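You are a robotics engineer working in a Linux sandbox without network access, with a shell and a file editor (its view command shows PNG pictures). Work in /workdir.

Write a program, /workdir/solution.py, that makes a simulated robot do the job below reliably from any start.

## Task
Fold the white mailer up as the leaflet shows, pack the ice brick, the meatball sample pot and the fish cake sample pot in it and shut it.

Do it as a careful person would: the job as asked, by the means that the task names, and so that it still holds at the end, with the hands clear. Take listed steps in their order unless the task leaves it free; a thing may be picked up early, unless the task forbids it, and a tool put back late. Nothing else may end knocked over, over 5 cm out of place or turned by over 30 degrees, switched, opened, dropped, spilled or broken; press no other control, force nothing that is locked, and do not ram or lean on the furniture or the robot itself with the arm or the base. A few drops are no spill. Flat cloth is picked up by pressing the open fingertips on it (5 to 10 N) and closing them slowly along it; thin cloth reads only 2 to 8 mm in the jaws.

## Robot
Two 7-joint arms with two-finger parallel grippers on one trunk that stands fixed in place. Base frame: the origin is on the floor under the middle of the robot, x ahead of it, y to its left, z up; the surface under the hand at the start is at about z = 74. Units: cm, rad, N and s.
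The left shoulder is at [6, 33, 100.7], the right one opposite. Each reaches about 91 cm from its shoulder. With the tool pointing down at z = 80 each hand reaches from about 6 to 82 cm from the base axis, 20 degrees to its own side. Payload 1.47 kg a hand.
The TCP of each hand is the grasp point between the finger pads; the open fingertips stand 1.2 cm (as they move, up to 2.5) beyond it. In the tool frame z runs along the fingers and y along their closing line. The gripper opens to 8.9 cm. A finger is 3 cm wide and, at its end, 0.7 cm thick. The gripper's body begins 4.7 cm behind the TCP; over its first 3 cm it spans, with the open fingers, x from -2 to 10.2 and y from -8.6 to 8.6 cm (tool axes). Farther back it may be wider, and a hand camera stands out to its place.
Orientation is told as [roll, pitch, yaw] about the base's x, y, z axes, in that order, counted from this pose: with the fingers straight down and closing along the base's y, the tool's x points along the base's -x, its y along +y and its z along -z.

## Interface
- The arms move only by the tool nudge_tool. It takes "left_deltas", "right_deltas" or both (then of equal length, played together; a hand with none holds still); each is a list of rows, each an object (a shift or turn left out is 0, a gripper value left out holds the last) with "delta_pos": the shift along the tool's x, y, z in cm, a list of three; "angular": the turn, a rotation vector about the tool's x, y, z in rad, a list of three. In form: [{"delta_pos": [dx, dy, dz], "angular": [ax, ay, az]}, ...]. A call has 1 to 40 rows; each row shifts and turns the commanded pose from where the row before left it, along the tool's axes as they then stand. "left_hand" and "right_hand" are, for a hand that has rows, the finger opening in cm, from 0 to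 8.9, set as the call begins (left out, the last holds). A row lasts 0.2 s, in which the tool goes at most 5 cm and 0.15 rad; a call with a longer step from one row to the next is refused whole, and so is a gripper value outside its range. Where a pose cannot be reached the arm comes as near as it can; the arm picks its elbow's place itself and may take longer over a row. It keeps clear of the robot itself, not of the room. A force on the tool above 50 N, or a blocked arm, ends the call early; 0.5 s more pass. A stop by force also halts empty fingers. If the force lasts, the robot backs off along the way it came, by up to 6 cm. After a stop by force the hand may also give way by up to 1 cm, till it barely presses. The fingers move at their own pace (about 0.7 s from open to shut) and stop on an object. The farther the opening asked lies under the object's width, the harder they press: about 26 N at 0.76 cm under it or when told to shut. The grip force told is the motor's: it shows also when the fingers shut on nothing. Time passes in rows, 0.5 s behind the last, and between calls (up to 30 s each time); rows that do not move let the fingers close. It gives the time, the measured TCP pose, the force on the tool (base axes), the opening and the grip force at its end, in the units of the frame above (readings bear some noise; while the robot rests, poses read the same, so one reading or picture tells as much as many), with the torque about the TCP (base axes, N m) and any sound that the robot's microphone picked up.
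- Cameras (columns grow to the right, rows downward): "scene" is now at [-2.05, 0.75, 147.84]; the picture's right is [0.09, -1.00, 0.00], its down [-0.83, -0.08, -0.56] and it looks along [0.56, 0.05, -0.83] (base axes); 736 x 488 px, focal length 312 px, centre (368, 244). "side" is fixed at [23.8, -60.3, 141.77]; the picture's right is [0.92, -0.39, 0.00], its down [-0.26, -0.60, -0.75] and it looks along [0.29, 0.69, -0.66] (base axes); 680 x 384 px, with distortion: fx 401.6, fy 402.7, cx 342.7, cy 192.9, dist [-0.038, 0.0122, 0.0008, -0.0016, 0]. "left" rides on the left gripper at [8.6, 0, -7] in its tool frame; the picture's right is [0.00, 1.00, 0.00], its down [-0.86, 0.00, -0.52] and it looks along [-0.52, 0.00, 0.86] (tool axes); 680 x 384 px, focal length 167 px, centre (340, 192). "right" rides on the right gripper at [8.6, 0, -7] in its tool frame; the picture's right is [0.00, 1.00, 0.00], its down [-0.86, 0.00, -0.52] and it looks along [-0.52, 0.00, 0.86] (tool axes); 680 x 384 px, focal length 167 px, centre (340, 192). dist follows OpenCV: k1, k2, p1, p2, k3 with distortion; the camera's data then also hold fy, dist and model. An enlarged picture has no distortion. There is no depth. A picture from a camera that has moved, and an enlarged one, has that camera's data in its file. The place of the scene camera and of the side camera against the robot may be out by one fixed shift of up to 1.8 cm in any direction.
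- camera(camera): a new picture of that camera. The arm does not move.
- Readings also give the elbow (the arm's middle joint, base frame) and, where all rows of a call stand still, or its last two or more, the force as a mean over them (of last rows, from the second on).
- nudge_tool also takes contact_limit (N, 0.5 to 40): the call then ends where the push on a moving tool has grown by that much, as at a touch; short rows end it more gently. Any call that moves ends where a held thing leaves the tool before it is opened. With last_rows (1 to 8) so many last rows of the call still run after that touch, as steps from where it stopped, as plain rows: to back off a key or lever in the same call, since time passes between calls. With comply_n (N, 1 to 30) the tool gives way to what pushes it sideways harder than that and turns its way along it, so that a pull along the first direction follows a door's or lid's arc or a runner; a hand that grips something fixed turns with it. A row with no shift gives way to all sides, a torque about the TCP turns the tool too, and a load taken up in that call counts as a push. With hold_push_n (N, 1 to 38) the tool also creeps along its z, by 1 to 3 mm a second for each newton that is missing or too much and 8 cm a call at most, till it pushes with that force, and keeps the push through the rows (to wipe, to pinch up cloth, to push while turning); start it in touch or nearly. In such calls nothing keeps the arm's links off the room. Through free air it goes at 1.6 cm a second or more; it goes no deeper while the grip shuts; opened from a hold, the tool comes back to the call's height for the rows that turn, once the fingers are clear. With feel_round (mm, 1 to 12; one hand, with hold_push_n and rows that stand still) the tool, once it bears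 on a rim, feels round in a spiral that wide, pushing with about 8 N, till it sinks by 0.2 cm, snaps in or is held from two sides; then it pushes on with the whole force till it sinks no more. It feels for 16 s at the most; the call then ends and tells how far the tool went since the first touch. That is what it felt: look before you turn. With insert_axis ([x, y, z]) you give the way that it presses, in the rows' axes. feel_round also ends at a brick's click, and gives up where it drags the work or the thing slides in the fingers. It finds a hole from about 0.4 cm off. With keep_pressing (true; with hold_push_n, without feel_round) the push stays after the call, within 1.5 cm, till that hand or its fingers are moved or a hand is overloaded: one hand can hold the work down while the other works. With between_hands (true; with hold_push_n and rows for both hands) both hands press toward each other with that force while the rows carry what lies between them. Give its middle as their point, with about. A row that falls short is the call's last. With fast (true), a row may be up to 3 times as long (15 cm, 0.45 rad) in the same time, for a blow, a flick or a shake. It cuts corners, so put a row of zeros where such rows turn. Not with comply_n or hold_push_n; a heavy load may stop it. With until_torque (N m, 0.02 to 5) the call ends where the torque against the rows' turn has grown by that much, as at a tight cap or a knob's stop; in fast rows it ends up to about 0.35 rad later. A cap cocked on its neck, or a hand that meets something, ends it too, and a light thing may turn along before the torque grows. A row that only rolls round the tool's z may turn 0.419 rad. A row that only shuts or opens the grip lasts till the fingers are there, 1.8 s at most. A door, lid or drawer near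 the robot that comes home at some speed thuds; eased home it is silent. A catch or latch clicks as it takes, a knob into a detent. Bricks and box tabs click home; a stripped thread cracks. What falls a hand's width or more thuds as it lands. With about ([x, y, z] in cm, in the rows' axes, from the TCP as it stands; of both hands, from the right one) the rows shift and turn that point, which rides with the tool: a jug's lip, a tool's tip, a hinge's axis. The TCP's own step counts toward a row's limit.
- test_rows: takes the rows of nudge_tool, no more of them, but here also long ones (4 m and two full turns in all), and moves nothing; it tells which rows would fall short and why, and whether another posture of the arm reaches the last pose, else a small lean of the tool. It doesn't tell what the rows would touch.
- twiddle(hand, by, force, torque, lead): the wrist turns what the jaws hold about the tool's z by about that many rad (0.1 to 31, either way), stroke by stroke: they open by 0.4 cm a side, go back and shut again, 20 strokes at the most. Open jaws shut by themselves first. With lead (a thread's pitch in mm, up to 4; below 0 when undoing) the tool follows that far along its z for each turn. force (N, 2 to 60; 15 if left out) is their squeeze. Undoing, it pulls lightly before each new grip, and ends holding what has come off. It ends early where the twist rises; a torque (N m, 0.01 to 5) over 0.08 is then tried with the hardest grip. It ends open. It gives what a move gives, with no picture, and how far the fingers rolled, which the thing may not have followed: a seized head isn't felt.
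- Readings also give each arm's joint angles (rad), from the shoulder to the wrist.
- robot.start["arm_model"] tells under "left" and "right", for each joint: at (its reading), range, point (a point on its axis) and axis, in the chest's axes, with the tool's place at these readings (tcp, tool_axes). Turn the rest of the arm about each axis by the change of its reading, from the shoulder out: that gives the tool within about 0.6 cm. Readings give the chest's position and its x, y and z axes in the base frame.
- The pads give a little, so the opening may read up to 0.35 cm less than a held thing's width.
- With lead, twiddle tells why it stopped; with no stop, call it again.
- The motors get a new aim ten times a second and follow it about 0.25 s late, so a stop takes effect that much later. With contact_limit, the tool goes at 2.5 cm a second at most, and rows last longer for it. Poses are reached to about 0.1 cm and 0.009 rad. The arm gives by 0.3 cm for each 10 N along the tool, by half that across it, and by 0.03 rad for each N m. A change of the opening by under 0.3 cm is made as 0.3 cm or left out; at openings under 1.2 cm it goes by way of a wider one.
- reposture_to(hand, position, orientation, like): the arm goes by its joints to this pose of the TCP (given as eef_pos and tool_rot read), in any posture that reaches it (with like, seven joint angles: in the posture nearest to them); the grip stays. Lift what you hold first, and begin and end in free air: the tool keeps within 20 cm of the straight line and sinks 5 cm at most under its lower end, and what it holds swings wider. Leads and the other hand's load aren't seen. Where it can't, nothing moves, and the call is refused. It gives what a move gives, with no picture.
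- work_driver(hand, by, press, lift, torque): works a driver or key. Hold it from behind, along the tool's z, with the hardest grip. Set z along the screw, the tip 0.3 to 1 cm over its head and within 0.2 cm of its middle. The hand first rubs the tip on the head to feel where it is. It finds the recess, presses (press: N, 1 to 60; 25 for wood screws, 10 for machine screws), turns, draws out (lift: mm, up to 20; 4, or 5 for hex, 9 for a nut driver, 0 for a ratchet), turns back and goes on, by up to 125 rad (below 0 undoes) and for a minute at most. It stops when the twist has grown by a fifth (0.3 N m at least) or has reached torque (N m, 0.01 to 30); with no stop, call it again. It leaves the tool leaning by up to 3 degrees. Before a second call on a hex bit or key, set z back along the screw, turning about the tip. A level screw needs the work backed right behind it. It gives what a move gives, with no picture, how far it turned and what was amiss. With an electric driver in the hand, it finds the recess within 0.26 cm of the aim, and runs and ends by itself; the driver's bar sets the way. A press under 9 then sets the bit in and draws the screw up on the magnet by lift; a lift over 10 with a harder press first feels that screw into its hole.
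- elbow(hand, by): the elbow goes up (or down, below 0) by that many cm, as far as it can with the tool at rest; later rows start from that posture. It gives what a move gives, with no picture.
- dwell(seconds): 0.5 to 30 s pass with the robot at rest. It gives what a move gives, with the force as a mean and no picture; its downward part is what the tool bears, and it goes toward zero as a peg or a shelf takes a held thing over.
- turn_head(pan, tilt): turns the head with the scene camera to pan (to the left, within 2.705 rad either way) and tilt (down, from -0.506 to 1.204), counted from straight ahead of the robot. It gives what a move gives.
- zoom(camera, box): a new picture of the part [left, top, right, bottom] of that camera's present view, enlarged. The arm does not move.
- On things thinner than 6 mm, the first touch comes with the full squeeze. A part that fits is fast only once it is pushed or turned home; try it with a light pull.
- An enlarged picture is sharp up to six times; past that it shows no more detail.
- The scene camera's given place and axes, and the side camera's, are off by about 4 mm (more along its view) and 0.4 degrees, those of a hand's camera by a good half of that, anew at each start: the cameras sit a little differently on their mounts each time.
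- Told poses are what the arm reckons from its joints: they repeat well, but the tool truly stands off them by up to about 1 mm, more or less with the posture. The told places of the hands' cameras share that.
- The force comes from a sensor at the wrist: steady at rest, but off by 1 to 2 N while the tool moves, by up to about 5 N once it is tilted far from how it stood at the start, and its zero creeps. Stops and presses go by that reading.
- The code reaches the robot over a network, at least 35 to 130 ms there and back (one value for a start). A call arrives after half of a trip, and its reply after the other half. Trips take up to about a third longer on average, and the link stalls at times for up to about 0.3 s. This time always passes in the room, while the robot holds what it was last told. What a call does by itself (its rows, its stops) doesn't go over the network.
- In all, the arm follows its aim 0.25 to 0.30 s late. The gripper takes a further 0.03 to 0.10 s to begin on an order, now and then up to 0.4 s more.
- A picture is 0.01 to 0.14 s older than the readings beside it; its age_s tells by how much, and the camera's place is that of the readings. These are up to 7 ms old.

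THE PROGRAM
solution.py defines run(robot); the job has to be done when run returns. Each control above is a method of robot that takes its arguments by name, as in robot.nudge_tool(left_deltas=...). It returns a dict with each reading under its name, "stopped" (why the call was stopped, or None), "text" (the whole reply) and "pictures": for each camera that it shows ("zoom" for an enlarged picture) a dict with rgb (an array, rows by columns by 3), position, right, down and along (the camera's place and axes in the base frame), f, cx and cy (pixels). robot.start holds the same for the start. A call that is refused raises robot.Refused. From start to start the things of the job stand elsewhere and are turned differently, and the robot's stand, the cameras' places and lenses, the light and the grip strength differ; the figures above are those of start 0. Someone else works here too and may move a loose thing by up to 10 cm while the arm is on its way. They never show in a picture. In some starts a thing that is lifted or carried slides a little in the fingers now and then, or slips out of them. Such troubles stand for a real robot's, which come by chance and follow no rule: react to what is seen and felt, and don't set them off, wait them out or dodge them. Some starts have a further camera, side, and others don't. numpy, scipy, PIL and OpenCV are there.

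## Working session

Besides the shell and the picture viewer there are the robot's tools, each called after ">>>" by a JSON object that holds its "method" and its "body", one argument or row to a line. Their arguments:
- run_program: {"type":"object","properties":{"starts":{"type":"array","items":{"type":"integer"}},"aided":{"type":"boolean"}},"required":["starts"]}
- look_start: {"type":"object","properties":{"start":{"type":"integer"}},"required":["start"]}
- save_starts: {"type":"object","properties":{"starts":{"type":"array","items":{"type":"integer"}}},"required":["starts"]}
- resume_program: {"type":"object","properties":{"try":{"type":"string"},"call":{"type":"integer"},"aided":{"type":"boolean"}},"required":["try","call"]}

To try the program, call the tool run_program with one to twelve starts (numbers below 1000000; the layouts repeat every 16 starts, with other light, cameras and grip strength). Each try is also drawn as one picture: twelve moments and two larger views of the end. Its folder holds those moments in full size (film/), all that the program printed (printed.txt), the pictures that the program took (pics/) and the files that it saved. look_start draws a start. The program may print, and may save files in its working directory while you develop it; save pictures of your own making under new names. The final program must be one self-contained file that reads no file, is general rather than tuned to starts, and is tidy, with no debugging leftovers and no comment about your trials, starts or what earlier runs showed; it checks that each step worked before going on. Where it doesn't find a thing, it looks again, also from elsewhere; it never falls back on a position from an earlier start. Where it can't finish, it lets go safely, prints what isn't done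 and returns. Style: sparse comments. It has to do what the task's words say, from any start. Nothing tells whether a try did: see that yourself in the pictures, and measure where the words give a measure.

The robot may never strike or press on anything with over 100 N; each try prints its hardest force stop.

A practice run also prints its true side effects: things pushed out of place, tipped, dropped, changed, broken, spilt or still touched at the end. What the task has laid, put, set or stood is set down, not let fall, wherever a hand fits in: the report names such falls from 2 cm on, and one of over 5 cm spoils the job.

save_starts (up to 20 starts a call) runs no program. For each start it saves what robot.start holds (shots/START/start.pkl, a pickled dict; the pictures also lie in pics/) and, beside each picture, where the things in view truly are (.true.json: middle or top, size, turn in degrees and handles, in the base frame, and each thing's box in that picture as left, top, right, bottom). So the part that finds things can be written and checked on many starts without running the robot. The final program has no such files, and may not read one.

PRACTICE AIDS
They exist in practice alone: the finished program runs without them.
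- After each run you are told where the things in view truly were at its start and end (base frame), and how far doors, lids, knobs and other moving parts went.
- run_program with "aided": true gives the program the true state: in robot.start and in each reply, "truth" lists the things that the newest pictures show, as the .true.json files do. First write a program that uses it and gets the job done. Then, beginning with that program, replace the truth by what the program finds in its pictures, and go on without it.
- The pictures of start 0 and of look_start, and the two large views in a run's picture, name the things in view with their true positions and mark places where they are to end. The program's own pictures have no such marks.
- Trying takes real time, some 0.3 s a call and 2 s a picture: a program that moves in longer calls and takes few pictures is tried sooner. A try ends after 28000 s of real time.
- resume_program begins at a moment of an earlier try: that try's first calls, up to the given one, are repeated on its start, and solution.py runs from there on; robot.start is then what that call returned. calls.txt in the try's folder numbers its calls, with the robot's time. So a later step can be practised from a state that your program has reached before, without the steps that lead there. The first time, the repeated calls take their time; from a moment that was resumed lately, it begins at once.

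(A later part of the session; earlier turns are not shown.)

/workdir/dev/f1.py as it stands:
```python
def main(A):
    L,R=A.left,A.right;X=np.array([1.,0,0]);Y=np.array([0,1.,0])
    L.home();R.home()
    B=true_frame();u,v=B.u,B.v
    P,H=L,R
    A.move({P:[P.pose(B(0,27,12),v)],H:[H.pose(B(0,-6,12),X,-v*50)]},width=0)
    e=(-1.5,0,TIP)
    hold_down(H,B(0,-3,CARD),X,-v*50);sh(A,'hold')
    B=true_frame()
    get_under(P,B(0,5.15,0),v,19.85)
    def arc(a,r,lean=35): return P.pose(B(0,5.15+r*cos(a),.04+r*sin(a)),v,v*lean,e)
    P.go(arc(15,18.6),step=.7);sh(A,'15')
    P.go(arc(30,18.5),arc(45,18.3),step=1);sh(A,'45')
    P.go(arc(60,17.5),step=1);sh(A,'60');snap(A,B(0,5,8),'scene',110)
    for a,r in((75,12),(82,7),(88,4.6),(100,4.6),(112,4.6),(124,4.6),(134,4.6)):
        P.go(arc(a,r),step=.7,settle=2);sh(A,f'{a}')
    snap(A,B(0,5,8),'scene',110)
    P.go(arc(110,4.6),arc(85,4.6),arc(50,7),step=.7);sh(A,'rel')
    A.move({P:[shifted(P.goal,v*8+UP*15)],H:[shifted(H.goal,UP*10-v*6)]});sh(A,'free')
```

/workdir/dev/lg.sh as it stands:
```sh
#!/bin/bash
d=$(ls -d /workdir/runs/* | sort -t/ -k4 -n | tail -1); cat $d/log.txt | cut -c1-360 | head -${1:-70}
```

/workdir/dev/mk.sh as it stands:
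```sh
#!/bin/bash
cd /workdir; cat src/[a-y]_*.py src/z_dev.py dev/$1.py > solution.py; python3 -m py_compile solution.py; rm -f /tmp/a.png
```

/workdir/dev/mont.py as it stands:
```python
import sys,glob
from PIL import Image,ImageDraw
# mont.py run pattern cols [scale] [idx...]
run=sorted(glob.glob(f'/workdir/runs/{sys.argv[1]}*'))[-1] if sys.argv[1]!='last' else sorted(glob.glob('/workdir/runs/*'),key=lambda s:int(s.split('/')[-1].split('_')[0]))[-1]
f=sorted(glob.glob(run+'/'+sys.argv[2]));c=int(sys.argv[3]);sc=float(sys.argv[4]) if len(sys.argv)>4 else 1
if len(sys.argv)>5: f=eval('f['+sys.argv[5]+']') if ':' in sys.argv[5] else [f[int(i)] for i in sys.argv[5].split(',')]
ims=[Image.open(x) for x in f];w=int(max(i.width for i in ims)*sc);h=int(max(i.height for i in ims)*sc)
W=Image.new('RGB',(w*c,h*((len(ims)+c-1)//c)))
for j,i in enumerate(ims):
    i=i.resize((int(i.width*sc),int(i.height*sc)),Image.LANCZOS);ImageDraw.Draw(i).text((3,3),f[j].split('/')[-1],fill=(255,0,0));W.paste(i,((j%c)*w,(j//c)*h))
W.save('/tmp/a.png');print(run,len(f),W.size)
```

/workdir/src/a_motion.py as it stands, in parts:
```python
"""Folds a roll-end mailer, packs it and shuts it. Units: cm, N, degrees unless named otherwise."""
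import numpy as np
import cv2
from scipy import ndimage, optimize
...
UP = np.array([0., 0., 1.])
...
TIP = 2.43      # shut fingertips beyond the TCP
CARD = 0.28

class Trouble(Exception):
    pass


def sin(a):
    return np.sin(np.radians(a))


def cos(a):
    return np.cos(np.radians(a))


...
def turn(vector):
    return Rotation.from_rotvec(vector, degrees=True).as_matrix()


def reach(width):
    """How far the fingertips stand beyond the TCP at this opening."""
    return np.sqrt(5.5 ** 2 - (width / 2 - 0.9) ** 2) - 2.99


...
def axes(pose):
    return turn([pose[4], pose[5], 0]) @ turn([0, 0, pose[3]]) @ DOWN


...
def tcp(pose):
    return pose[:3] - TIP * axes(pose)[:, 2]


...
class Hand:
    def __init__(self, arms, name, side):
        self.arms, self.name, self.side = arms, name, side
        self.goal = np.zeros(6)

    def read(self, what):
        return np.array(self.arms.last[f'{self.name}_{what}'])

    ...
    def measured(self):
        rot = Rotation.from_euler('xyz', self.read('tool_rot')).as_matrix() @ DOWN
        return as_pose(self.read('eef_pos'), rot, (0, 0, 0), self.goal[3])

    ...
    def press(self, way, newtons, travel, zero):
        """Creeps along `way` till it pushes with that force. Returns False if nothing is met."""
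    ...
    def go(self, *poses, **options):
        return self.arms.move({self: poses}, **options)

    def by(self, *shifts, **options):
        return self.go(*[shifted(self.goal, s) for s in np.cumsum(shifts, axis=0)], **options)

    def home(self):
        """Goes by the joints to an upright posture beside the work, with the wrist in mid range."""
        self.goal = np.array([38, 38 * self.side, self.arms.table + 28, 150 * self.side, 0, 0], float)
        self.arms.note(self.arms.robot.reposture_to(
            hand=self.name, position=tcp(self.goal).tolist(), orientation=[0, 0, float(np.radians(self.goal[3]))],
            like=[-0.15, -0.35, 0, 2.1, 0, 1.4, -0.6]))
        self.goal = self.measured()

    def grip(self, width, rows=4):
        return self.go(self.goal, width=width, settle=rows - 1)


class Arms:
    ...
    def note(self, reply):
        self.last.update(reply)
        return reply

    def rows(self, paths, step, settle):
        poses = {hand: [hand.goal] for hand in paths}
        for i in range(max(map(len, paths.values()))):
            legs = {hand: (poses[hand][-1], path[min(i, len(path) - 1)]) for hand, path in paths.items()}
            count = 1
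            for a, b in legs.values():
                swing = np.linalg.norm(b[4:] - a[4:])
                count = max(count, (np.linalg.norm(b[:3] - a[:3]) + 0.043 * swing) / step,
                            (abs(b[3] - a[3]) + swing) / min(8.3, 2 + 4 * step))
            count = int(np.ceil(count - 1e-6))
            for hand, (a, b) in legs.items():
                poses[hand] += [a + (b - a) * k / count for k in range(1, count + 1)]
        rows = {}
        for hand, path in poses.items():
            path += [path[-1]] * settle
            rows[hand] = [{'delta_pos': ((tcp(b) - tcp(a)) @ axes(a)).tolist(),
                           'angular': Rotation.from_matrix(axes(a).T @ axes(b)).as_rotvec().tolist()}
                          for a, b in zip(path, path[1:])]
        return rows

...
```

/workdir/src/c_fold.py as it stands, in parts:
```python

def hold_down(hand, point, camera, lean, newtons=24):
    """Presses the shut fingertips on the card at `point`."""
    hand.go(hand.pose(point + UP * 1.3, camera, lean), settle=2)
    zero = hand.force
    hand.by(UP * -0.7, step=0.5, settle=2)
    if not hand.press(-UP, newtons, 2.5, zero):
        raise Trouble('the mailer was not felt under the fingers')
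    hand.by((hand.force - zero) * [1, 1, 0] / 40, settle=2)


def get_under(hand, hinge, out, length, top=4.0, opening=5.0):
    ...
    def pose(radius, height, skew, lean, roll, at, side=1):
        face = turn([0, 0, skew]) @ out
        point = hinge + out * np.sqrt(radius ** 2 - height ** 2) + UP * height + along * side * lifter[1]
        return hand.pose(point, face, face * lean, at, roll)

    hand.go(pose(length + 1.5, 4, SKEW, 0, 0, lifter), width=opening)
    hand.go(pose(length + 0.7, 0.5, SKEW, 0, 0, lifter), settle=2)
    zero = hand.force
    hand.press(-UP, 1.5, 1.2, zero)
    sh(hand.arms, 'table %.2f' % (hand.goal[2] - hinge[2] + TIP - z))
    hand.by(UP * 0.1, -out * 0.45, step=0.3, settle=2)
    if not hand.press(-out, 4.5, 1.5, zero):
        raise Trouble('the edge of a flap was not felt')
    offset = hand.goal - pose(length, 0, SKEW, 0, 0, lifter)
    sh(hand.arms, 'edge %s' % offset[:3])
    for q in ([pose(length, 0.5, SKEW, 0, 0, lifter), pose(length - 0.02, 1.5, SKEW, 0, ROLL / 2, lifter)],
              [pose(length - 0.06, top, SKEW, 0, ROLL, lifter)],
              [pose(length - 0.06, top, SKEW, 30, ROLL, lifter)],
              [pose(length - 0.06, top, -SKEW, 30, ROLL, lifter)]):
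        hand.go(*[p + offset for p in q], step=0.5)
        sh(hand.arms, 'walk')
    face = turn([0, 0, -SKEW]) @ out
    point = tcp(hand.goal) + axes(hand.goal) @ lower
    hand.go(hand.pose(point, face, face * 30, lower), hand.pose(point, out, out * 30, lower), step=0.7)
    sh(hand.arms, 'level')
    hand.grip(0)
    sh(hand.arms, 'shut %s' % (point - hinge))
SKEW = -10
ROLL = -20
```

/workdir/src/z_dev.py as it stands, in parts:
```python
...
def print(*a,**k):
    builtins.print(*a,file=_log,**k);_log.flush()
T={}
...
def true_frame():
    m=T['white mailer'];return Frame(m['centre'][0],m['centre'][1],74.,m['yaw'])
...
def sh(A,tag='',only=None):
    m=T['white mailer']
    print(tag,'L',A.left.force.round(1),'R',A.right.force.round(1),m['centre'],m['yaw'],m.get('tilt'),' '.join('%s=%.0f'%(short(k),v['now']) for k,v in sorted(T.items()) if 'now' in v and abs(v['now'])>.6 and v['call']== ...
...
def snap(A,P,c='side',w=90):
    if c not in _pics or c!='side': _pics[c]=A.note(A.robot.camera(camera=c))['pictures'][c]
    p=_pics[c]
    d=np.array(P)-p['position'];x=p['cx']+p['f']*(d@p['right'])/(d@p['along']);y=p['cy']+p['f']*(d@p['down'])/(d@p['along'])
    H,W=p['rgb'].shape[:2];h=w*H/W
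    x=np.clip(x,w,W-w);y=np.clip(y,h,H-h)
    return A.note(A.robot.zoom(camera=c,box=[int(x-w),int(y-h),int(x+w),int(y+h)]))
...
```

>>> {"method": "run_program", "body": {
  "starts": [12],
  "aided": true
}}

```text
start 12: the program ran to its end; ended at 57 s after 34 calls; force stops 0; side effects: sample box is still touched; sample box flap is still touched; picture: runs/019_start12/film.png
truly, at the start (base frame, cm): white mailer middle [44.2, 3.7, 74.1], turned -1.0 degrees; ice brick middle [48.2, -25.8, 75.0], turned -89.0 degrees; white mailer inside top [44.2, 4.1, 74.3], turned -1.0 degrees; meatball sample pot middle [48.3, 36.9, 75.1], turned -32.0 degrees; fish cake sample pot middle [33.8, 36.5, 75.1], turned 129.0 degrees; white mailer front wall middle [44.1, -4.1, 74.1], turned to 0.0 degrees (shut 90.0, open 0.0); white mailer right front ear middle [55.3, -4.1, 74.1], turned to -0.0 degrees (shut 90.0, open 0.0); white mailer left front ear middle [32.8, -3.8, 74.1], turned to -0.0 degrees (shut 90.0, open 0.0); white mailer right outer wall middle [56.2, 3.5, 74.1], turned to -0.0 degrees (shut 90.0, open 0.0); white mailer tuck flap middle [44.4, 26.4, 74.1], turned to -0.0 degrees (shut 90.0, open 0.0); white mailer right wall top middle [59.1, 3.5, 74.1], turned to -0.0 degrees (shut 90.0, open 0.0); white mailer left outer wall middle [32.2, 3.8, 74.1], turned to -0.0 degrees (shut 90.0, open 0.0); white mailer right lid wing middle [54.5, 19.1, 74.1], turned to 0.0 degrees (shut 90.0, open 0.0); white mailer back wall middle [44.2, 11.5, 74.1], turned to -0.0 degrees (shut 90.0, open 0.0); white mailer right inner wall middle [62.0, 3.5, 74.1], turned to -0.0 degrees (shut 90.0, open 0.0); white mailer left wall top middle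 [29.2, 3.9, 74.1], turned to -0.0 degrees (shut 90.0, open 0.0)
truly, at the end (base frame, cm): white mailer middle [44.2, 3.6, 74.9], turned 1.0 degrees; ice brick middle [48.2, -25.8, 75.0], turned -89.0 degrees; white mailer inside top [44.2, 3.9, 75.1], turned 1.0 degrees; meatball sample pot middle [48.3, 36.9, 75.1], turned -32.0 degrees; fish cake sample pot middle [33.8, 36.5, 75.1], turned 129.0 degrees; white mailer tuck flap middle [43.9, 20.8, 88.2], turned to 3.8 degrees (shut 90.0, open 0.0); white mailer front wall middle [44.3, -4.1, 74.2], turned to 8.2 degrees (shut 90.0, open 0.0); white mailer lid middle [44.0, 16.1, 82.7], turned to 10.8 degrees (shut 90.0, open 0.0); white mailer right front ear middle [55.5, -3.9, 74.2], turned to 0.1 degrees (shut 90.0, open 0.0); white mailer left front ear middle [33.0, -4.2, 74.2], turned to 0.1 degrees (shut 90.0, open 0.0); white mailer back wall middle [44.1, 10.8, 77.3], turned to 29.7 degrees (shut 90.0, open 0.0); white mailer right outer wall middle [56.2, 3.7, 75.0], turned to 0.9 degrees (shut 90.0, open 0.0); white mailer right lid wing middle [54.1, 16.3, 82.7], turned to -0.0 degrees (shut 90.0, open 0.0); white mailer left outer wall middle [32.2, 3.4, 75.0], turned to 1.0 degrees (shut 90.0, open 0.0); white mailer left lid wing middle [33.9, 16.1, 82.7], turned to -0.0 degrees (shut 90.0, open 0.0); white mailer right wall top middle [59.2, 3.7, 75.0], turned to -0.0 degrees (shut 90.0, open 0.0)
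truly, parts that move: white mailer front wall turns from 90 (shut) to 0 (open) degrees: 0 at the start, 0 to 8.2 on the way, 8.2 at the end; white mailer right front ear turns from 90 (shut) to 0 (open) degrees: -0 at the start, -0 to 0.1 on the way, 0.1 at the end; white mailer left front ear turns from 90 (shut) to 0 (open) degrees: -0 at the start, -0 to 0.1 on the way, 0.1 at the end; white mailer right outer wall turns from 90 (shut) to 0 (open) degrees: -0 at the start, -0 to 0.9 on the way, 0.9 at the end; white mailer tuck flap turns from 90 (shut) to 0 (open) degrees: -0 at the start, -0 to 4 on the way, 3.8 at the end; white mailer right wall top turns from 90 (shut) to 0 (open) degrees: -0 at the start, -0 to -0 on the way, -0 at the end; white mailer left outer wall turns from 90 (shut) to 0 (open) degrees: -0 at the start, -0 to 1 on the way, 1 at the end; white mailer right lid wing turns from 90 (shut) to 0 (open) degrees: 0 at the start, 0 to 0 on the way, -0 at the end
```

```bash
cd /workdir; dev/lg.sh; python3 dev/mont.py last 'pics/*zoom.png' 2
```

```text
hold L [-0.5  0.3 -0.2] R [-4.4 -3.2 22.6] [44.2, 3.8, 74.1] -1.0 0 
table -0.09 L [-0.4  0.3  4. ] R [-2.7 -2.4 21.5] [44.3, 3.8, 74.1] -1.0 0 
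edge [-0.   -0.08  0.01] L [-0.1  4.3  2.5] R [-2.6 -2.3 21.5] [44.3, 3.8, 74.1] -1.0 0 
walk L [1. 3. 0.] R [-2.6 -2.5 21.4] [44.3, 3.8, 74.1] -1.0 0 BW=2 lid=2
walk L [1.1 4.7 0.6] R [-2.6 -2.4 21.4] [44.3, 3.8, 74.1] -1.0 0 BW=6 lid=6 TF=1
walk L [-1.   4.1  0. ] R [-2.8 -2.4 21.5] [44.3, 3.8, 74.1] -1.0 0 BW=6 lid=7 TF=2
walk L [0.  8.8 1.6] R [-2.5 -3.1 21.6] [44.3, 3.7, 74.1] 0.0 0 BW=7 lid=9 TF=3
level L [-0.3  2.5  0.2] R [-2.4 -3.1 21.3] [44.3, 3.7, 74.2] -1.0 0 BW=8 lid=8 TF=2
shut [-1.99 17.42  2.3 ] L [0.5 2.2 0.1] R [-2.9 -3.6 21.6] [44.2, 3.7, 74.2] 1.0 0 BW=8 lid=8 TF=3
15 L [-0.5  0.6 -0.2] R [-2.7 -3.7 21.8] [44.2, 3.7, 74.3] 1.0 2 BW=9 FW=2 lid=7 TF=2
45 L [ 0.3  1.6 -0.7] R [-2.9 -3.9 22.6] [44.2, 3.6, 74.6] 1.0 5 BW=28 FW=6 LOW=1 lid=14 ROW=1 TF=4
TROUBLE a move ended early: stopped in row 2 (left hand): the held thing left the tool; the commanded pose is now the measured one
 L [ 0.1  1.5 -0.3] R [-0.6 -1.5  2. ] [44.2, 3.6, 74.9] 1.0 8 BW=30 FW=8 LOW=1 lid=11 ROW=1 TF=4Traceback (most recent call last):
  File "/workdir/dev/mont.py", line 7, in <module>
    ims=[Image.open(x) for x in f];w=int(max(i.width for i in ims)*sc);h=int(max(i.height for i in ims)*sc)
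                                         ~~~^^^^^^^^^^^^^^^^^^^^^^
ValueError: max() iterable argument is empty
```

```bash
cd /workdir; python3 - <<'E'
s=open('/workdir/src/c_fold.py').read()
s=s.replace("""    hand.grip(0)
    sh(hand.arms, 'shut %s' % (point - hinge))
""","").replace("newtons=24","newtons=28")
s=s.replace("""    for q in ([pose(length, 0.5, SKEW, 0, 0, lifter), pose(length - 0.02, 1.5, SKEW, 0, ROLL / 2, lifter)],
              [pose(length - 0.06, top, SKEW, 0, ROLL, lifter)],
              [pose(length - 0.06, top, SKEW, 30, ROLL, lifter)],
              [pose(length - 0.06, top, -SKEW, 30, ROLL, lifter)]):
        hand.go(*[p + offset for p in q], step=0.5)
        sh(hand.arms, 'walk')
""","""    steps = [(0, 0.5, SKEW, 0, 0), (0.02, 1.5, SKEW, 0, ROLL / 2), (0.06, top, SKEW, 0, ROLL), (0.06, top, SKEW, 30, ROLL),
             (0, top, -SKEW / 2, 30, ROLL)]
    hand.go(*[pose(length - less, *rest, lifter) + offset for less, *rest in steps], step=0.5)
    sh(hand.arms, 'walk')
""").replace("turn([0, 0, -SKEW]) @ out\n    point","turn([0, 0, -SKEW / 2]) @ out\n    point").replace("    sh(hand.arms, 'table %.2f' % (hand.goal[2] - hinge[2] + TIP - z))\n","")
open('/workdir/src/c_fold.py','w').write(s)
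s=open('/workdir/dev/f1.py').read()
s=s.replace("e=(-1.5,0,TIP)","e=(-1.5,0,reach(5))").replace("B(0,-3,CARD)","B(0,-1.5,CARD)").replace("""    P.go(arc(15,18.6),step=.7);sh(A,'15')
    P.go(arc(30,18.5),arc(45,18.3),step=1);sh(A,'45')
""","""    P.go(arc(15,18.3),arc(30,18.3),arc(45,18.1),step=1);sh(A,'45')
""")
open('/workdir/dev/f1.py','w').write(s)
E
dev/mk.sh f1
```

```text
(no output)
```

>>> {"method": "run_program", "body": {
  "starts": [12],
  "aided": true
}}

```text
start 12: the program ran to its end; ended at 61 s after 34 calls; force stops 0; side effects: none; picture: runs/020_start12/film.png
truly, at the start (base frame, cm): white mailer middle [44.2, 3.7, 74.1], turned -1.0 degrees; ice brick middle [48.2, -25.8, 75.0], turned -89.0 degrees; white mailer inside top [44.2, 4.1, 74.3], turned -1.0 degrees; meatball sample pot middle [48.3, 36.9, 75.1], turned -32.0 degrees; fish cake sample pot middle [33.8, 36.5, 75.1], turned 129.0 degrees; white mailer front wall middle [44.1, -4.1, 74.1], turned to 0.0 degrees (shut 90.0, open 0.0); white mailer right front ear middle [55.3, -4.1, 74.1], turned to -0.0 degrees (shut 90.0, open 0.0); white mailer left front ear middle [32.8, -3.8, 74.1], turned to -0.0 degrees (shut 90.0, open 0.0); white mailer right outer wall middle [56.2, 3.5, 74.1], turned to -0.0 degrees (shut 90.0, open 0.0); white mailer tuck flap middle [44.4, 26.4, 74.1], turned to -0.0 degrees (shut 90.0, open 0.0); white mailer right wall top middle [59.1, 3.5, 74.1], turned to -0.0 degrees (shut 90.0, open 0.0); white mailer left outer wall middle [32.2, 3.8, 74.1], turned to -0.0 degrees (shut 90.0, open 0.0); white mailer right lid wing middle [54.5, 19.1, 74.1], turned to 0.0 degrees (shut 90.0, open 0.0); white mailer back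 wall middle [44.2, 11.5, 74.1], turned to -0.0 degrees (shut 90.0, open 0.0); white mailer right inner wall middle [62.0, 3.5, 74.1], turned to -0.0 degrees (shut 90.0, open 0.0); white mailer left wall top middle [29.2, 3.9, 74.1], turned to -0.0 degrees (shut 90.0, open 0.0)
truly, at the end (base frame, cm): white mailer middle [44.0, 3.2, 74.1], turned -1.0 degrees; ice brick middle [48.2, -25.8, 75.0], turned -89.0 degrees; white mailer inside top [44.0, 3.6, 74.3], turned -1.0 degrees; meatball sample pot middle [48.3, 36.9, 75.1], turned -32.0 degrees; fish cake sample pot middle [33.8, 36.5, 75.1], turned 129.0 degrees; white mailer tuck flap middle [44.2, 15.6, 90.2], turned to 1.1 degrees (shut 90.0, open 0.0); white mailer front wall middle [43.9, -4.6, 74.2], turned to 0.2 degrees (shut 90.0, open 0.0); white mailer left front ear middle [32.7, -4.3, 74.2], turned to 0.0 degrees (shut 90.0, open 0.0); white mailer right front ear middle [55.1, -4.6, 74.2], turned to 0.0 degrees (shut 90.0, open 0.0); white mailer lid middle [44.1, 12.6, 83.5], turned to -0.8 degrees (shut 90.0, open 0.0); white mailer back wall middle [44.1, 9.4, 76.6], turned to 66.3 degrees (shut 90.0, open 0.0); white mailer left outer wall middle [32.0, 3.4, 74.2], turned to 0.1 degrees (shut 90.0, open 0.0); white mailer right outer wall middle [56.0, 3.0, 74.2], turned to 0.1 degrees (shut 90.0, open 0.0); white mailer right lid wing middle [54.2, 12.4, 83.6], turned to -0.0 degrees (shut 90.0, open 0.0); white mailer left lid wing middle [34.0, 12.8, 83.6], turned to -0.0 degrees (shut 90.0, open 0.0); white mailer left wall top middle [29.0, 3.4, 74.2], turned to -0.0 degrees (shut 90.0, open 0.0)
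truly, parts that move: white mailer front wall turns from 90 (shut) to 0 (open) degrees: 0 at the start, 0 to 0.2 on the way, 0.2 at the end; white mailer right front ear turns from 90 (shut) to 0 (open) degrees: -0 at the start, -0 to -0 on the way, 0 at the end; white mailer left front ear turns from 90 (shut) to 0 (open) degrees: -0 at the start, -0 to -0 on the way, 0 at the end; white mailer right outer wall turns from 90 (shut) to 0 (open) degrees: -0 at the start, -0 to 0.1 on the way, 0.1 at the end; white mailer tuck flap turns from 90 (shut) to 0 (open) degrees: -0 at the start, -0 to 3.8 on the way, 1.1 at the end; white mailer right wall top turns from 90 (shut) to 0 (open) degrees: -0 at the start, -0 to -0 on the way, -0 at the end; white mailer left outer wall turns from 90 (shut) to 0 (open) degrees: -0 at the start, -0 to 0.1 on the way, 0.1 at the end; white mailer right lid wing turns from 90 (shut) to 0 (open) degrees: 0 at the start, 0 to 0 on the way, -0 at the end
```

```bash
cd /workdir; dev/lg.sh; python3 dev/mont.py last 'pics/*zoom.png' 2; tail -1 runs/020*/calls.txt
```

```text
hold L [-0.4  0.5  0.2] R [-5.2 -4.1 25. ] [44.3, 3.8, 74.1] -1.0 0 
edge [-0.   -0.15  0.08] L [-0.2  4.8  1.7] R [-4.6 -3.8 24.5] [44.3, 3.8, 74.1] -1.0 0 
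walk L [-0.9  5.6  0.8] R [-4.1 -3.1 24.3] [44.3, 3.8, 74.1] -1.0 0 BW=7 lid=8 TF=2
level L [-1.5  2.6  0.2] R [-4.2 -3.6 24.3] [44.3, 3.8, 74.1] -1.0 0 BW=8 lid=7 TF=2
45 L [ 0.7  1.2 -0.9] R [-4.  -3.3 24.1] [44.3, 3.8, 74.1] -1.0 0 BW=35 lid=13 TF=4
60 L [ 0.   1.7 -0.1] R [-3.9 -3.3 24. ] [44.3, 3.8, 74.1] -1.0 0 BW=51 lid=12 TF=4
75 L [0.9 2.1 0.5] R [-3.9 -3.3 24.1] [44.3, 3.8, 74.1] -1.0 0 BW=71 lid=8 TF=1
82 L [ 0.6  2.5 -0.2] R [-4.1 -2.7 25.8] [44.3, 3.8, 74.1] -1.0 0 BW=81 lid=4 TF=1
88 L [-0.4  3.9  1.2] R [-3.7 -2.6 25.7] [44.3, 3.8, 74.1] -1.0 0 BW=88 lid=1 TF=1
100 L [-0.5  3.8  1.6] R [-3.8 -2.6 25.5] [44.3, 3.8, 74.1] -1.0 0 BW=99 lid=1
112 L [-0.4  3.8  1.9] R [-3.8 -2.6 25.5] [44.3, 3.8, 74.1] -1.0 0 BW=113 lid=1
124 L [-0.1  2.8  2.7] R [-3.9 -2.6 25.5] [44.3, 3.8, 74.1] -1.0 0 BW=124 lid=1 TF=1
134 L [-0.5  3.7  4.3] R [-3.8 -2.6 25.4] [44.3, 3.8, 74.1] -1.0 0 BW=134 lid=-1 TF=1
rel L [-0.4  0.6  0.2] R [-3.5 -2.5 25.1] [44.3, 3.8, 74.1] -1.0 0 BW=67 lid=-1 TF=1
free L [-0.2  0.   0.8] R [-0.2 -0.5 -0.3] [44.0, 3.2, 74.1] -1.0 0 BW=66 lid=-1 TF=1
/workdir/runs/020_start12 2 (1472, 488)
34 61.5 s nudge_tool
```

```bash
cd /workdir; sed -i 's/self.goal = np.zeros(6)/self.goal = np.array([0, 0, 0, 150. * side, 0, 0])/' src/a_motion.py
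cat > dev/f2.py <<'E'
def main(A):
    P,H=A.left,A.right
    B=true_frame();u,v=B.u,B.v
    e=(-1.5,0,reach(5))
    def arc(a,r=4.6,lean=35): return P.pose(B(0,5.15+r*cos(a),.04+r*sin(a)),v,v*lean,e)
    P.go(arc(50,7),settle=10);z=P.force;print(z)
    cur=60
    def to(a,tag=''):
        nonlocal cur
        P.go(*[arc(x) for x in np.linspace(cur,a,5)[1:]],step=.7,settle=8);cur=a
        f=P.force-z;t=T['back wall']['now'];n=v*sin(t)-UP*cos(t)
        print(tag,a,'BW',t,'lid',T['lid']['now'],'M %.3f'%(f@n*.046),'ft %.1f'%(f@(v*cos(t)+UP*sin(t))))
    for a in (75,85,100,115,130,115,100,90,80,70,60,100,134): to(a)
    A.note(A.robot.dwell(seconds=30));to(134,'30s')
    for a in (100,80,60,120,145,120,100,80,60,120,155,120,100,80): to(a)
E
dev/mk.sh f2
```

```text
(no output)
```

>>> {"method": "resume_program", "body": {
  "try": "020_start12",
  "call": 33,
  "aided": true
}}

```text
start 12: the program ran to its end; ended at 154 s after 22 calls; force stops 0; side effects: sample box back is still touched; sample box is still touched; picture: runs/021_start12/film.png
truly, at the start (base frame, cm): white mailer middle [44.2, 3.7, 74.1], turned -1.0 degrees; ice brick middle [48.2, -25.8, 75.0], turned -89.0 degrees; white mailer inside top [44.2, 4.1, 74.3], turned -1.0 degrees; meatball sample pot middle [48.3, 36.9, 75.1], turned -32.0 degrees; fish cake sample pot middle [33.8, 36.5, 75.1], turned 129.0 degrees; white mailer front wall middle [44.1, -4.1, 74.1], turned to 0.0 degrees (shut 90.0, open 0.0); white mailer right front ear middle [55.3, -4.1, 74.1], turned to -0.0 degrees (shut 90.0, open 0.0); white mailer left front ear middle [32.8, -3.8, 74.1], turned to -0.0 degrees (shut 90.0, open 0.0); white mailer right outer wall middle [56.2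, 3.5, 74.1], turned to -0.0 degrees (shut 90.0, open 0.0); white mailer tuck flap middle [44.4, 26.4, 74.1], turned to -0.0 degrees (shut 90.0, open 0.0); white mailer right wall top middle [59.1, 3.5, 74.1], turned to -0.0 degrees (shut 90.0, open 0.0); white mailer left outer wall middle [32.2, 3.8, 74.1], turned to -0.0 degrees (shut 90.0, open 0.0); white mailer right lid wing middle [54.5, 19.1, 74.1], turned to 0.0 degrees (shut 90.0, open 0.0); white mailer back wall middle [44.2, 11.5, 74.1], turned to -0.0 degrees (shut 90.0, open 0.0); white mailer right inner wall middle [62.0, 3.5, 74.1], turned to -0.0 degrees (shut 90.0, open 0.0); white mailer left wall top middle [29.2, 3.9, 74.1], turned to -0.0 degrees (shut 90.0, open 0.0)
truly, at the end (base frame, cm): white mailer middle [44.4, 3.6, 74.1], turned -1.0 degrees; ice brick middle [48.2, -25.8, 75.0], turned -89.0 degrees; white mailer inside top [44.4, 4.0, 74.3], turned -1.0 degrees; meatball sample pot middle [48.3, 36.9, 75.1], turned -32.0 degrees; fish cake sample pot middle [33.8, 36.5, 75.1], turned 129.0 degrees; white mailer back wall middle [44.4, 7.4, 76.4], turned to 122.2 degrees (shut 90.0, open 0.0); white mailer front wall middle [44.3, -4.1, 74.2], turned to 0.1 degrees (shut 90.0, open 0.0); white mailer lid middle [44.4, 3.3, 82.9], turned to -0.7 degrees (shut 90.0, open 0.0); white mailer left back ear middle [33.2, 7.6, 76.3], turned to -1.2 degrees (shut 90.0, open 0.0); white mailer right back ear middle [55.7, 7.3, 76.3], turned to -1.2 degrees (shut 90.0, open 0.0); white mailer right front ear middle [55.5, -4.2, 74.2], turned to 0.0 degrees (shut 90.0, open 0.0); white mailer left lid wing middle [34.3, 3.5, 82.9], turned to 0.0 degrees (shut 90.0, open 0.0); white mailer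 right lid wing middle [54.5, 3.1, 83.0], turned to 0.0 degrees (shut 90.0, open 0.0); white mailer left front ear middle [33.0, -3.9, 74.2], turned to 0.0 degrees (shut 90.0, open 0.0); white mailer right outer wall middle [56.4, 3.4, 74.2], turned to 0.0 degrees (shut 90.0, open 0.0); white mailer tuck flap middle [44.3, -0.5, 89.1], turned to 1.0 degrees (shut 90.0, open 0.0)
truly, parts that move: white mailer front wall turns from 90 (shut) to 0 (open) degrees: 0 at the start, 0 to 0.1 on the way, 0.1 at the end; white mailer right front ear turns from 90 (shut) to 0 (open) degrees: -0 at the start, -0 to -0 on the way, 0 at the end; white mailer left front ear turns from 90 (shut) to 0 (open) degrees: -0 at the start, -0 to -0 on the way, 0 at the end; white mailer right outer wall turns from 90 (shut) to 0 (open) degrees: -0 at the start, -0 to -0 on the way, 0 at the end; white mailer tuck flap turns from 90 (shut) to 0 (open) degrees: -0 at the start, -0 to 3.8 on the way, 1 at the end; white mailer right wall top turns from 90 (shut) to 0 (open) degrees: -0 at the start, -0 to -0 on the way, -0 at the end; white mailer left outer wall turns from 90 (shut) to 0 (open) degrees: -0 at the start, -0 to 0.1 on the way, 0.1 at the end; white mailer right lid wing turns from 90 (shut) to 0 (open) degrees: 0 at the start, 0 to 0 on the way, 0 at the end
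```

```bash
cd /workdir; dev/lg.sh
```

```text
[0.  0.5 0.4]
 75 BW 77.4 lid 0.4 M 0.044 ft -0.2
 85 BW 87.1 lid 0.4 M 0.018 ft 0.4
 100 BW 102.2 lid 0.4 M 0.067 ft 0.6
 115 BW 117.8 lid 0.4 M 0.110 ft -1.5
 130 BW 132.4 lid 0.4 M 0.120 ft -1.2
 115 BW 118.3 lid 0.4 M 0.092 ft 1.4
 100 BW 102.5 lid 0.4 M 0.061 ft -1.0
 90 BW 92.5 lid 0.4 M 0.040 ft -0.6
 80 BW 82.5 lid 0.4 M 0.015 ft -0.3
 70 BW 74.8 lid 0.4 M -0.001 ft -0.3
 60 BW 72.1 lid 0.4 M -0.016 ft 0.1
 100 BW 103.3 lid 0.4 M 0.047 ft -0.0
 134 BW 134.9 lid -3.2 M 0.302 ft -1.0
30s 134 BW 134.9 lid -3.3 M 0.276 ft -0.8
 100 BW 102.6 lid -0.8 M 0.059 ft -0.2
 80 BW 81.8 lid -0.7 M 0.032 ft -0.0
 60 BW 78.4 lid -0.7 M -0.005 ft -0.0
 120 BW 122.7 lid -0.7 M 0.061 ft 0.6
 145 BW 140.3 lid -12.8 M 0.705 ft -0.5
TROUBLE a move ended early: stopped in row 5 (left hand): the held thing left the tool; the commanded pose is now the measured one
 L [0.1 1.1 0.9] R [-0.9 -0.5 -0.1] [44.4, 3.6, 74.1] -1.0 0 BW=122 LBE=-1 lid=-1 RBE=-1 TF=1
```

```bash
cd /workdir; for r in 014; do cat runs/${r}_start14/log.txt | cut -c1-90 | head -50; done
```

```text
lift R [ 0.  -0.1 -0.1] [5.4, 6.3, -1.3] [41.4, 1.4, 74.1] -90.0
rel R [ 0.   0.  -0.1] [5.4, 6.3, -1.3] [41.4, 1.4, 74.1] -90.0
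a40 R [ -1.1 -18.2  14. ] [-0.2, 20.8, 21.5] [42.0, 6.2, 74.1] -91.0
a50 R [ -1.5 -14.   15.6] [-0.2, 8.9, 46.6] [42.0, 6.2, 74.1] -91.0
top R [ -1.5 -14.   15.6] [-0.2, 8.9, 46.6] [42.0, 6.2, 74.1] -91.0
   rel R [ -1.3 -21.6  10.9] [-0.1, 0.4, 24.5] [42.0, 6.2, 74.1] -91.0
top R [ 0.2 -0.6  0.1] [14.7, 16.0, 48.7] [42.0, 6.0, 74.1] -91.0
   rel R [-0.1  0.4  0.1] [8.4, 9.4, 31.6] [42.0, 5.9, 74.1] -91.0
a40 R [ 0.2  0.2 -0.1] [8.4, 9.4, 31.6] [42.0, 5.9, 74.1] -91.0
a55 R [ 0.5 -0.6  0.1] [13.4, 11.7, 38.0] [42.0, 5.9, 74.1] -91.0
a70 R [-0.3 -0.3 -0.3] [15.9, 16.1, 48.4] [42.0, 5.9, 74.1] -91.0
a85 R [-0.5 -2.3  1. ] [19.0, 21.0, 60.7] [42.0, 5.9, 74.1] -91.0
a90 R [-0.3 -2.5  1.4] [19.4, 23.1, 66.3] [42.0, 5.9, 74.1] -91.0
top R [-0.3 -2.5  1.4] [19.4, 23.1, 66.3] [42.0, 5.9, 74.1] -91.0
   rel R [0.1 0.1 0. ] [9.6, 10.0, 34.3] [42.0, 5.9, 74.1] -91.0
   wait R [ 0.1 -0.1 -0.1] [10.0, 9.9, 34.5] [42.0, 5.9, 74.1] -91.0
   wait R [ 0.1 -0.3  0. ] [10.1, 9.9, 34.7] [42.0, 5.8, 74.1] -91.0
top R [ 0.4 -2.2  1.5] [17.0, 25.6, 104.1] [41.9, 5.8, 74.1] -91.0
hold R [ 0.1 -2.1  1.3] [16.5, 25.0, 104.9] [41.9, 5.8, 74.1] -91.0
hold R [ 0.1 -2.   1.3] [16.4, 24.8, 105.2] [41.9, 5.8, 74.1] -91.0
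   rel R [0.3 0.4 0.1] [7.9, 11.3, 62.3] [41.9, 5.8, 74.1] -91.0
   wait R [0.  0.1 0.1] [8.2, 11.3, 62.3] [41.9, 5.8, 74.1] -91.0
   wait R [-0.2  0.1  0. ] [8.2, 11.3, 62.6] [41.9, 5.7, 74.1] -91.0
top R [ 0.2 -0.7  0.9] [8.9, 21.1, 131.2] [41.9, 5.7, 74.1] -91.0
   rel R [0.1 0.  0.2] [4.3, 13.7, 89.2] [41.9, 5.7, 74.1] -91.0
top R [-0.2 -0.3  0.9] [5.0, 20.0, 149.3] [41.9, 5.7, 74.1] -91.0
   rel R [-0.1  0.2  0.3] [4.5, 14.1, 109.9] [41.9, 5.7, 74.1] -91.0
```

```bash
cd /workdir; cat > dev/f2.py <<'E'
def main(A):
    P,H=A.left,A.right
    B=true_frame();u,v=B.u,B.v
    e=(-1.5,2.9,reach(5));f=turn([0,0,-8])@v
    def arc(a,r=4.6,lean=35): return P.pose(B(0,5.15+r*cos(a),.04+r*sin(a)),f,f*lean,e)
    P.go(arc(50,7),settle=10)
    def cyc(top,hold,tag):
        P.go(*[arc(x) for x in np.linspace(55,top,8)],step=.8,settle=2);t=T['back wall']['now'],T['lid']['now'],P.force
        while hold>0: A.note(A.robot.dwell(seconds=min(30,hold)));hold-=30
        P.go(*[arc(x) for x in np.linspace(top,52,8)],step=.8,settle=8)
        print(tag,t,'->',T['back wall']['now'])
    print(T['back wall']['now']);A.note(A.robot.dwell(seconds=30));print('after 30 s free',T['back wall']['now'])
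    for i in range(4): cyc(130,0,'quick')
    for h in (10,30,90): cyc(130,h,f'hold{h}')
    for i in range(2): cyc(130,0,'quick')
    A.note(A.robot.dwell(seconds=30));print('after 30 s free',T['back wall']['now'])
E
dev/mk.sh f2
```

```text
(no output)
```

>>> {"method": "resume_program", "body": {
  "try": "020_start12",
  "call": 33,
  "aided": true
}}

```text
start 12: the program ran to its end; ended at 340 s after 26 calls; force stops 0; side effects: sample box is still touched; picture: runs/022_start12/film.png
truly, at the start (base frame, cm): white mailer middle [44.2, 3.7, 74.1], turned -1.0 degrees; ice brick middle [48.2, -25.8, 75.0], turned -89.0 degrees; white mailer inside top [44.2, 4.1, 74.3], turned -1.0 degrees; meatball sample pot middle [48.3, 36.9, 75.1], turned -32.0 degrees; fish cake sample pot middle [33.8, 36.5, 75.1], turned 129.0 degrees; white mailer front wall middle [44.1, -4.1, 74.1], turned to 0.0 degrees (shut 90.0, open 0.0); white mailer right front ear middle [55.3, -4.1, 74.1], turned to -0.0 degrees (shut 90.0, open 0.0); white mailer left front ear middle [32.8, -3.8, 74.1], turned to -0.0 degrees (shut 90.0, open 0.0); white mailer right outer wall middle [56.2, 3.5, 74.1], turned to -0.0 degrees (shut 90.0, open 0.0); white mailer tuck flap middle [44.4, 26.4, 74.1], turned to -0.0 degrees (shut 90.0, open 0.0); white mailer right wall top middle [59.1, 3.5, 74.1], turned to -0.0 degrees (shut 90.0, open 0.0); white mailer left outer wall middle [32.2, 3.8, 74.1], turned to -0.0 degrees (shut 90.0, open 0.0); white mailer right lid wing middle [54.5, 19.1, 74.1], turned to 0.0 degrees (shut 90.0, open 0.0); white mailer back wall middle [44.2, 11.5, 74.1], turned to -0.0 degrees (shut 90.0, open 0.0); white mailer right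 inner wall middle [62.0, 3.5, 74.1], turned to -0.0 degrees (shut 90.0, open 0.0); white mailer left wall top middle [29.2, 3.9, 74.1], turned to -0.0 degrees (shut 90.0, open 0.0)
truly, at the end (base frame, cm): white mailer middle [44.4, 3.7, 74.1], turned -1.0 degrees; ice brick middle [48.2, -25.8, 75.0], turned -89.0 degrees; white mailer inside top [44.4, 4.1, 74.3], turned -1.0 degrees; meatball sample pot middle [48.3, 36.9, 75.1], turned -32.0 degrees; fish cake sample pot middle [33.8, 36.5, 75.1], turned 129.0 degrees; white mailer front wall middle [44.3, -4.0, 74.2], turned to 0.1 degrees (shut 90.0, open 0.0); white mailer back wall middle [44.5, 9.5, 76.7], turned to 77.1 degrees (shut 90.0, open 0.0); white mailer lid middle [44.5, 11.3, 84.2], turned to -0.9 degrees (shut 90.0, open 0.0); white mailer left lid wing middle [34.4, 11.4, 84.2], turned to 0.0 degrees (shut 90.0, open 0.0); white mailer left back ear middle [33.2, 9.6, 76.6], turned to -0.0 degrees (shut 90.0, open 0.0); white mailer right front ear middle [55.5, -4.1, 74.2], turned to 0.0 degrees (shut 90.0, open 0.0); white mailer left front ear middle [33.1, -3.8, 74.2], turned to 0.1 degrees (shut 90.0, open 0.0); white mailer right outer wall middle [56.4, 3.6, 74.2], turned to 0.1 degrees (shut 90.0, open 0.0); white mailer left outer wall middle [32.4, 3.9, 74.2], turned to 0.1 degrees (shut 90.0, open 0.0); white mailer tuck flap middle [44.5, 13.0, 91.2], turned to 0.8 degrees (shut 90.0, open 0.0); white mailer right lid wing middle [54.6, 11.1, 84.2], turned to 0.0 degrees (shut 90.0, open 0.0)
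truly, parts that move: white mailer front wall turns from 90 (shut) to 0 (open) degrees: 0 at the start, 0 to 0.1 on the way, 0.1 at the end; white mailer right front ear turns from 90 (shut) to 0 (open) degrees: -0 at the start, -0 to -0 on the way, 0 at the end; white mailer left front ear turns from 90 (shut) to 0 (open) degrees: -0 at the start, -0 to 0.1 on the way, 0.1 at the end; white mailer right outer wall turns from 90 (shut) to 0 (open) degrees: -0 at the start, -0 to 0.1 on the way, 0.1 at the end; white mailer tuck flap turns from 90 (shut) to 0 (open) degrees: -0 at the start, -0 to 1.1 on the way, 0.8 at the end; white mailer right wall top turns from 90 (shut) to 0 (open) degrees: -0 at the start, -0 to -0 on the way, -0 at the end; white mailer left outer wall turns from 90 (shut) to 0 (open) degrees: -0 at the start, -0 to 0.1 on the way, 0.1 at the end; white mailer right lid wing turns from 90 (shut) to 0 (open) degrees: 0 at the start, 0 to 0 on the way, 0 at the end
```

```bash
cd /workdir; dev/lg.sh
```

```text
66.8
after 30 s free 66.8
quick (132.7, 0.3, array([-0.3,  4.2,  1.1])) -> 70.4
quick (132.9, 0.3, array([-0.9,  3.4,  1.1])) -> 72.6
quick (132.9, 0.2, array([-0.6,  3.5,  0.9])) -> 74.0
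quick (132.9, 0.2, array([-0.3,  4. ,  1.4])) -> 74.9
hold10 (133.3, -0.4, array([0. , 4.2, 0.7])) -> 76.9
hold30 (133.2, -0.4, array([-0.5,  3.2,  1.1])) -> 76.9
hold90 (133.5, -0.9, array([-0.4,  3.1,  1.3])) -> 77.1
quick (133.1, -0.8, array([-1.1,  3.7,  0.9])) -> 77.1
quick (133.5, -0.9, array([-0.2,  3.7,  1.9])) -> 77.1
after 30 s free 77.1
```

```bash
cd /workdir; python3 - <<'E'
s=open('src/a_motion.py').read()
a=s.index('    def rows(self, paths')
s=s[:a]+'''    def dwell(self, seconds):
        self.note(self.robot.dwell(seconds=seconds))

    def move(self, paths, step=4.5, width=None, settle=0, carrying=False, **options):
        """Plays the hands' paths together, in rows of at most `step`."""
        poses = interpolate(paths, step, settle)
        while len(next(iter(poses.values()))):
            call = {f'{hand.name}_deltas': rows([hand.goal] + path[:40]) for hand, path in poses.items()}
            if width is not None:
                call.update({f'{hand.name}_hand': float(width) for hand in paths})
                width = None
            reply = self.note(self.robot.nudge_tool(**call, **options))
            why = reply['stopped'] or next((line for line in reply['text'].split('\\n') if 'as far as' in line), None)
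            if not why:
                for hand, path in poses.items():
                    hand.goal = hand.measured() if 'hold_push_n' in options else path[:40][-1]
                poses = {hand: path[40:] for hand, path in poses.items()}
                continue
            goals = {hand: hand.goal for hand in self.hands}
            for hand in self.hands:
                hand.goal = hand.measured()
            if 'left the tool' not in why:
                raise Trouble(f'a move ended early: {why}')
            if carrying:
                raise Slipped(why)
            print('resumed', why[:40])
            # Card that was touched by both fingers counts as held: go on from where the call ended.
            done = max(int(re.search(r'row (\\d+)', why).group(1)) - 1, 0)
            poses = interpolate({hand: poses[hand][done:] if hand in poses else [goals[hand]] for hand in self.hands}, 4.5, 0)


def interpolate(paths, step, settle):
    poses = {hand: [hand.goal] for hand in paths}
    for i in range(max(map(len, paths.values()))):
        legs = {hand: (poses[hand][-1], path[min(i, len(path) - 1)]) for hand, path in paths.items()}
        count = 1
        for a, b in legs.values():
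            swing = np.linalg.norm(b[4:] - a[4:])
            count = max(count, (np.linalg.norm(b[:3] - a[:3]) + 0.043 * swing) / step,
                        (abs(b[3] - a[3]) + swing) / min(8.3, 2 + 4 * step))
        count = int(np.ceil(count - 1e-6))
        for hand, (a, b) in legs.items():
            poses[hand] += [a + (b - a) * k / count for k in range(1, count + 1)]
    return {hand: path[1:] + path[-1:] * settle for hand, path in poses.items()}


def rows(poses):
    return [{'delta_pos': ((tcp(b) - tcp(a)) @ axes(a)).tolist(),
             'angular': Rotation.from_matrix(axes(a).T @ axes(b)).as_rotvec().tolist()}
            for a, b in zip(poses, poses[1:])]
'''
s=s.replace('import numpy as np\n','import re\n\nimport numpy as np\n').replace('''class Trouble(Exception):
    pass
''','''class Trouble(Exception):
    pass


class Slipped(Trouble):
    pass
''')
open('src/a_motion.py','w').write(s)
E
cat > src/c_fold.py <<'E'


def hold_down(hand, point, camera, lean, newtons=28):
    """Presses the shut fingertips on the card at `point`."""
    hand.go(hand.pose(point + UP * 1.5, camera, lean), step=2, settle=2)
    zero = hand.force
    hand.by(UP * -0.9, step=0.5, settle=2)
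    if not hand.press(-UP, newtons, 2.5, zero):
        raise Trouble('the mailer was not felt under the fingers')
    hand.by((hand.force - zero) * [1, 1, 0] / 30, settle=2)


def let_go(hand):
    hand.by(UP * 2.2, step=0.8)


SPREAD = 5.0


def get_under(hand, hinge, out, length, top, newtons, side=1):
    """Gets a fingertip under a flat flap whose free edge lies `length` from `hinge` along `out`.
    One finger lifts the edge by friction, then the other, on `side`, slides in below it."""
    lifter = (-1.5, side * (SPREAD / 2 + 0.4), reach(SPREAD))
    roll = -side * min(20, 7 * top)
    lean = min(30, 8 * top)

    def pose(radius, height, skew, lean, roll):
        face = turn([0, 0, side * skew]) @ out
        point = hinge + out * np.sqrt(radius ** 2 - height ** 2) + UP * height + np.cross(out, UP) * 2 * lifter[1]
        return hand.pose(point, face, face * lean, lifter, roll)

    hand.go(pose(length + 1.5, 4, -10, 0, 0), width=SPREAD)
    hand.go(pose(length + 0.7, 0.5, -10, 0, 0), step=2, settle=2)
    zero = hand.force
    hand.press(-UP, 1.5, 1.2, zero)
    hand.by(UP * 0.1, -out * 0.45, step=0.3, settle=2)
    if not hand.press(-out, newtons, 2, zero):
        raise Trouble('the edge of a flap was not felt')
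    offset = hand.goal - pose(length, 0, -10, 0, 0)
    sh(hand.arms, 'edge %s' % offset[:3])
    steps = [(0, 0.1, -10, 0, 0), (0.01, 0.25, -10, 0, roll / 4), (0.02, 0.5, -10, 0, roll / 2), (0.04, 0.75, -10, 0, roll * 0.75),
             (0.06, 1, -10, 0, roll), (0.06, 1, -10, lean, roll)]
    hand.go(*[pose(length - less, part * top, *rest) + offset for less, part, *rest in steps], step=0.5)
    sh(hand.arms, 'up')
    hand.go(pose(length, top, 6, lean, roll) + offset, step=0.5)
    sh(hand.arms, 'walk')


def pusher(hand, hinge, out, side=1):
    """Poses that put the corner of one fingertip on the outside of a flap standing at an angle."""
    face = turn([0, 0, side * 6]) @ out

    def pose(angle, radius=4.6):
        point = hinge + UP * CARD / 2 + (out * cos(angle) + UP * sin(angle)) * radius \
            + (out * sin(angle) - UP * cos(angle)) * CARD / 2
        lean = min(35, 170 - angle, 20 * point[2] - 20 * hinge[2] - 10)
        return hand.pose(point, face, face * lean, (-1.5, -side * (SPREAD / 2 + 0.4), reach(SPREAD)))
    return pose


def sweep(pose, start, end):
    return [pose(a) for a in np.linspace(start, end, int(abs(end - start) / 10) + 2)]
E
cat > dev/f1.py <<'E'
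def main(A):
    L,R=A.left,A.right;X=np.array([1.,0,0]);Y=np.array([0,1.,0])
    L.home();R.home()
    B=true_frame();u,v=B.u,B.v
    P,H=L,R
    A.move({P:[P.pose(B(0,27,12),v)],H:[H.pose(B(0,-6,12),X,-v*50)]},width=0)
    hold_down(H,B(0,-1.5,CARD),X,-v*50);sh(A,'hold')
    B=true_frame()
    get_under(P,B(-2,5.15,0),v,19.85,4,4.5)
    arc=pusher(P,B(-2,5.15,0),v)
    P.go(arc(11,18.3),arc(30,18.3),arc(45,18.1),arc(60,17.5),arc(75,12),arc(82,7),arc(88),arc(100),step=.9);sh(A,'100')
    P.go(arc(88),arc(70,8),arc(50,13),arc(35,17),arc(30,23),step=1.5);sh(A,'rel')
    let_go(H);A.move({P:[P.pose(B(0,22,26),v)],H:[H.pose(B(0,-14,14),-v)]});sh(A,'free')
    P,H=R,L
    B=true_frame()
    H.go(H.pose(B(0,8,22),X,v*20),width=0)
    hold_down(H,B(0,1,CARD),X,v*20);sh(A,'hold')
    B=true_frame()
    get_under(P,B(2.9,-5.15,0),-v,5.3,2.2,11)
    arc=pusher(P,B(2.9,-5.15,0),-v)
    for a in (20,40,70,100,120,143):
        P.go(*sweep(arc,a-18,a)[1:],step=.7,settle=2);sh(A,f'{a}')
    snap(A,B(0,0,8),'scene',110)
    A.dwell(12)
    P.go(*sweep(arc,143,70),step=.8,settle=5);sh(A,'rel')
E
dev/mk.sh f1
```

```text
(no output)
```

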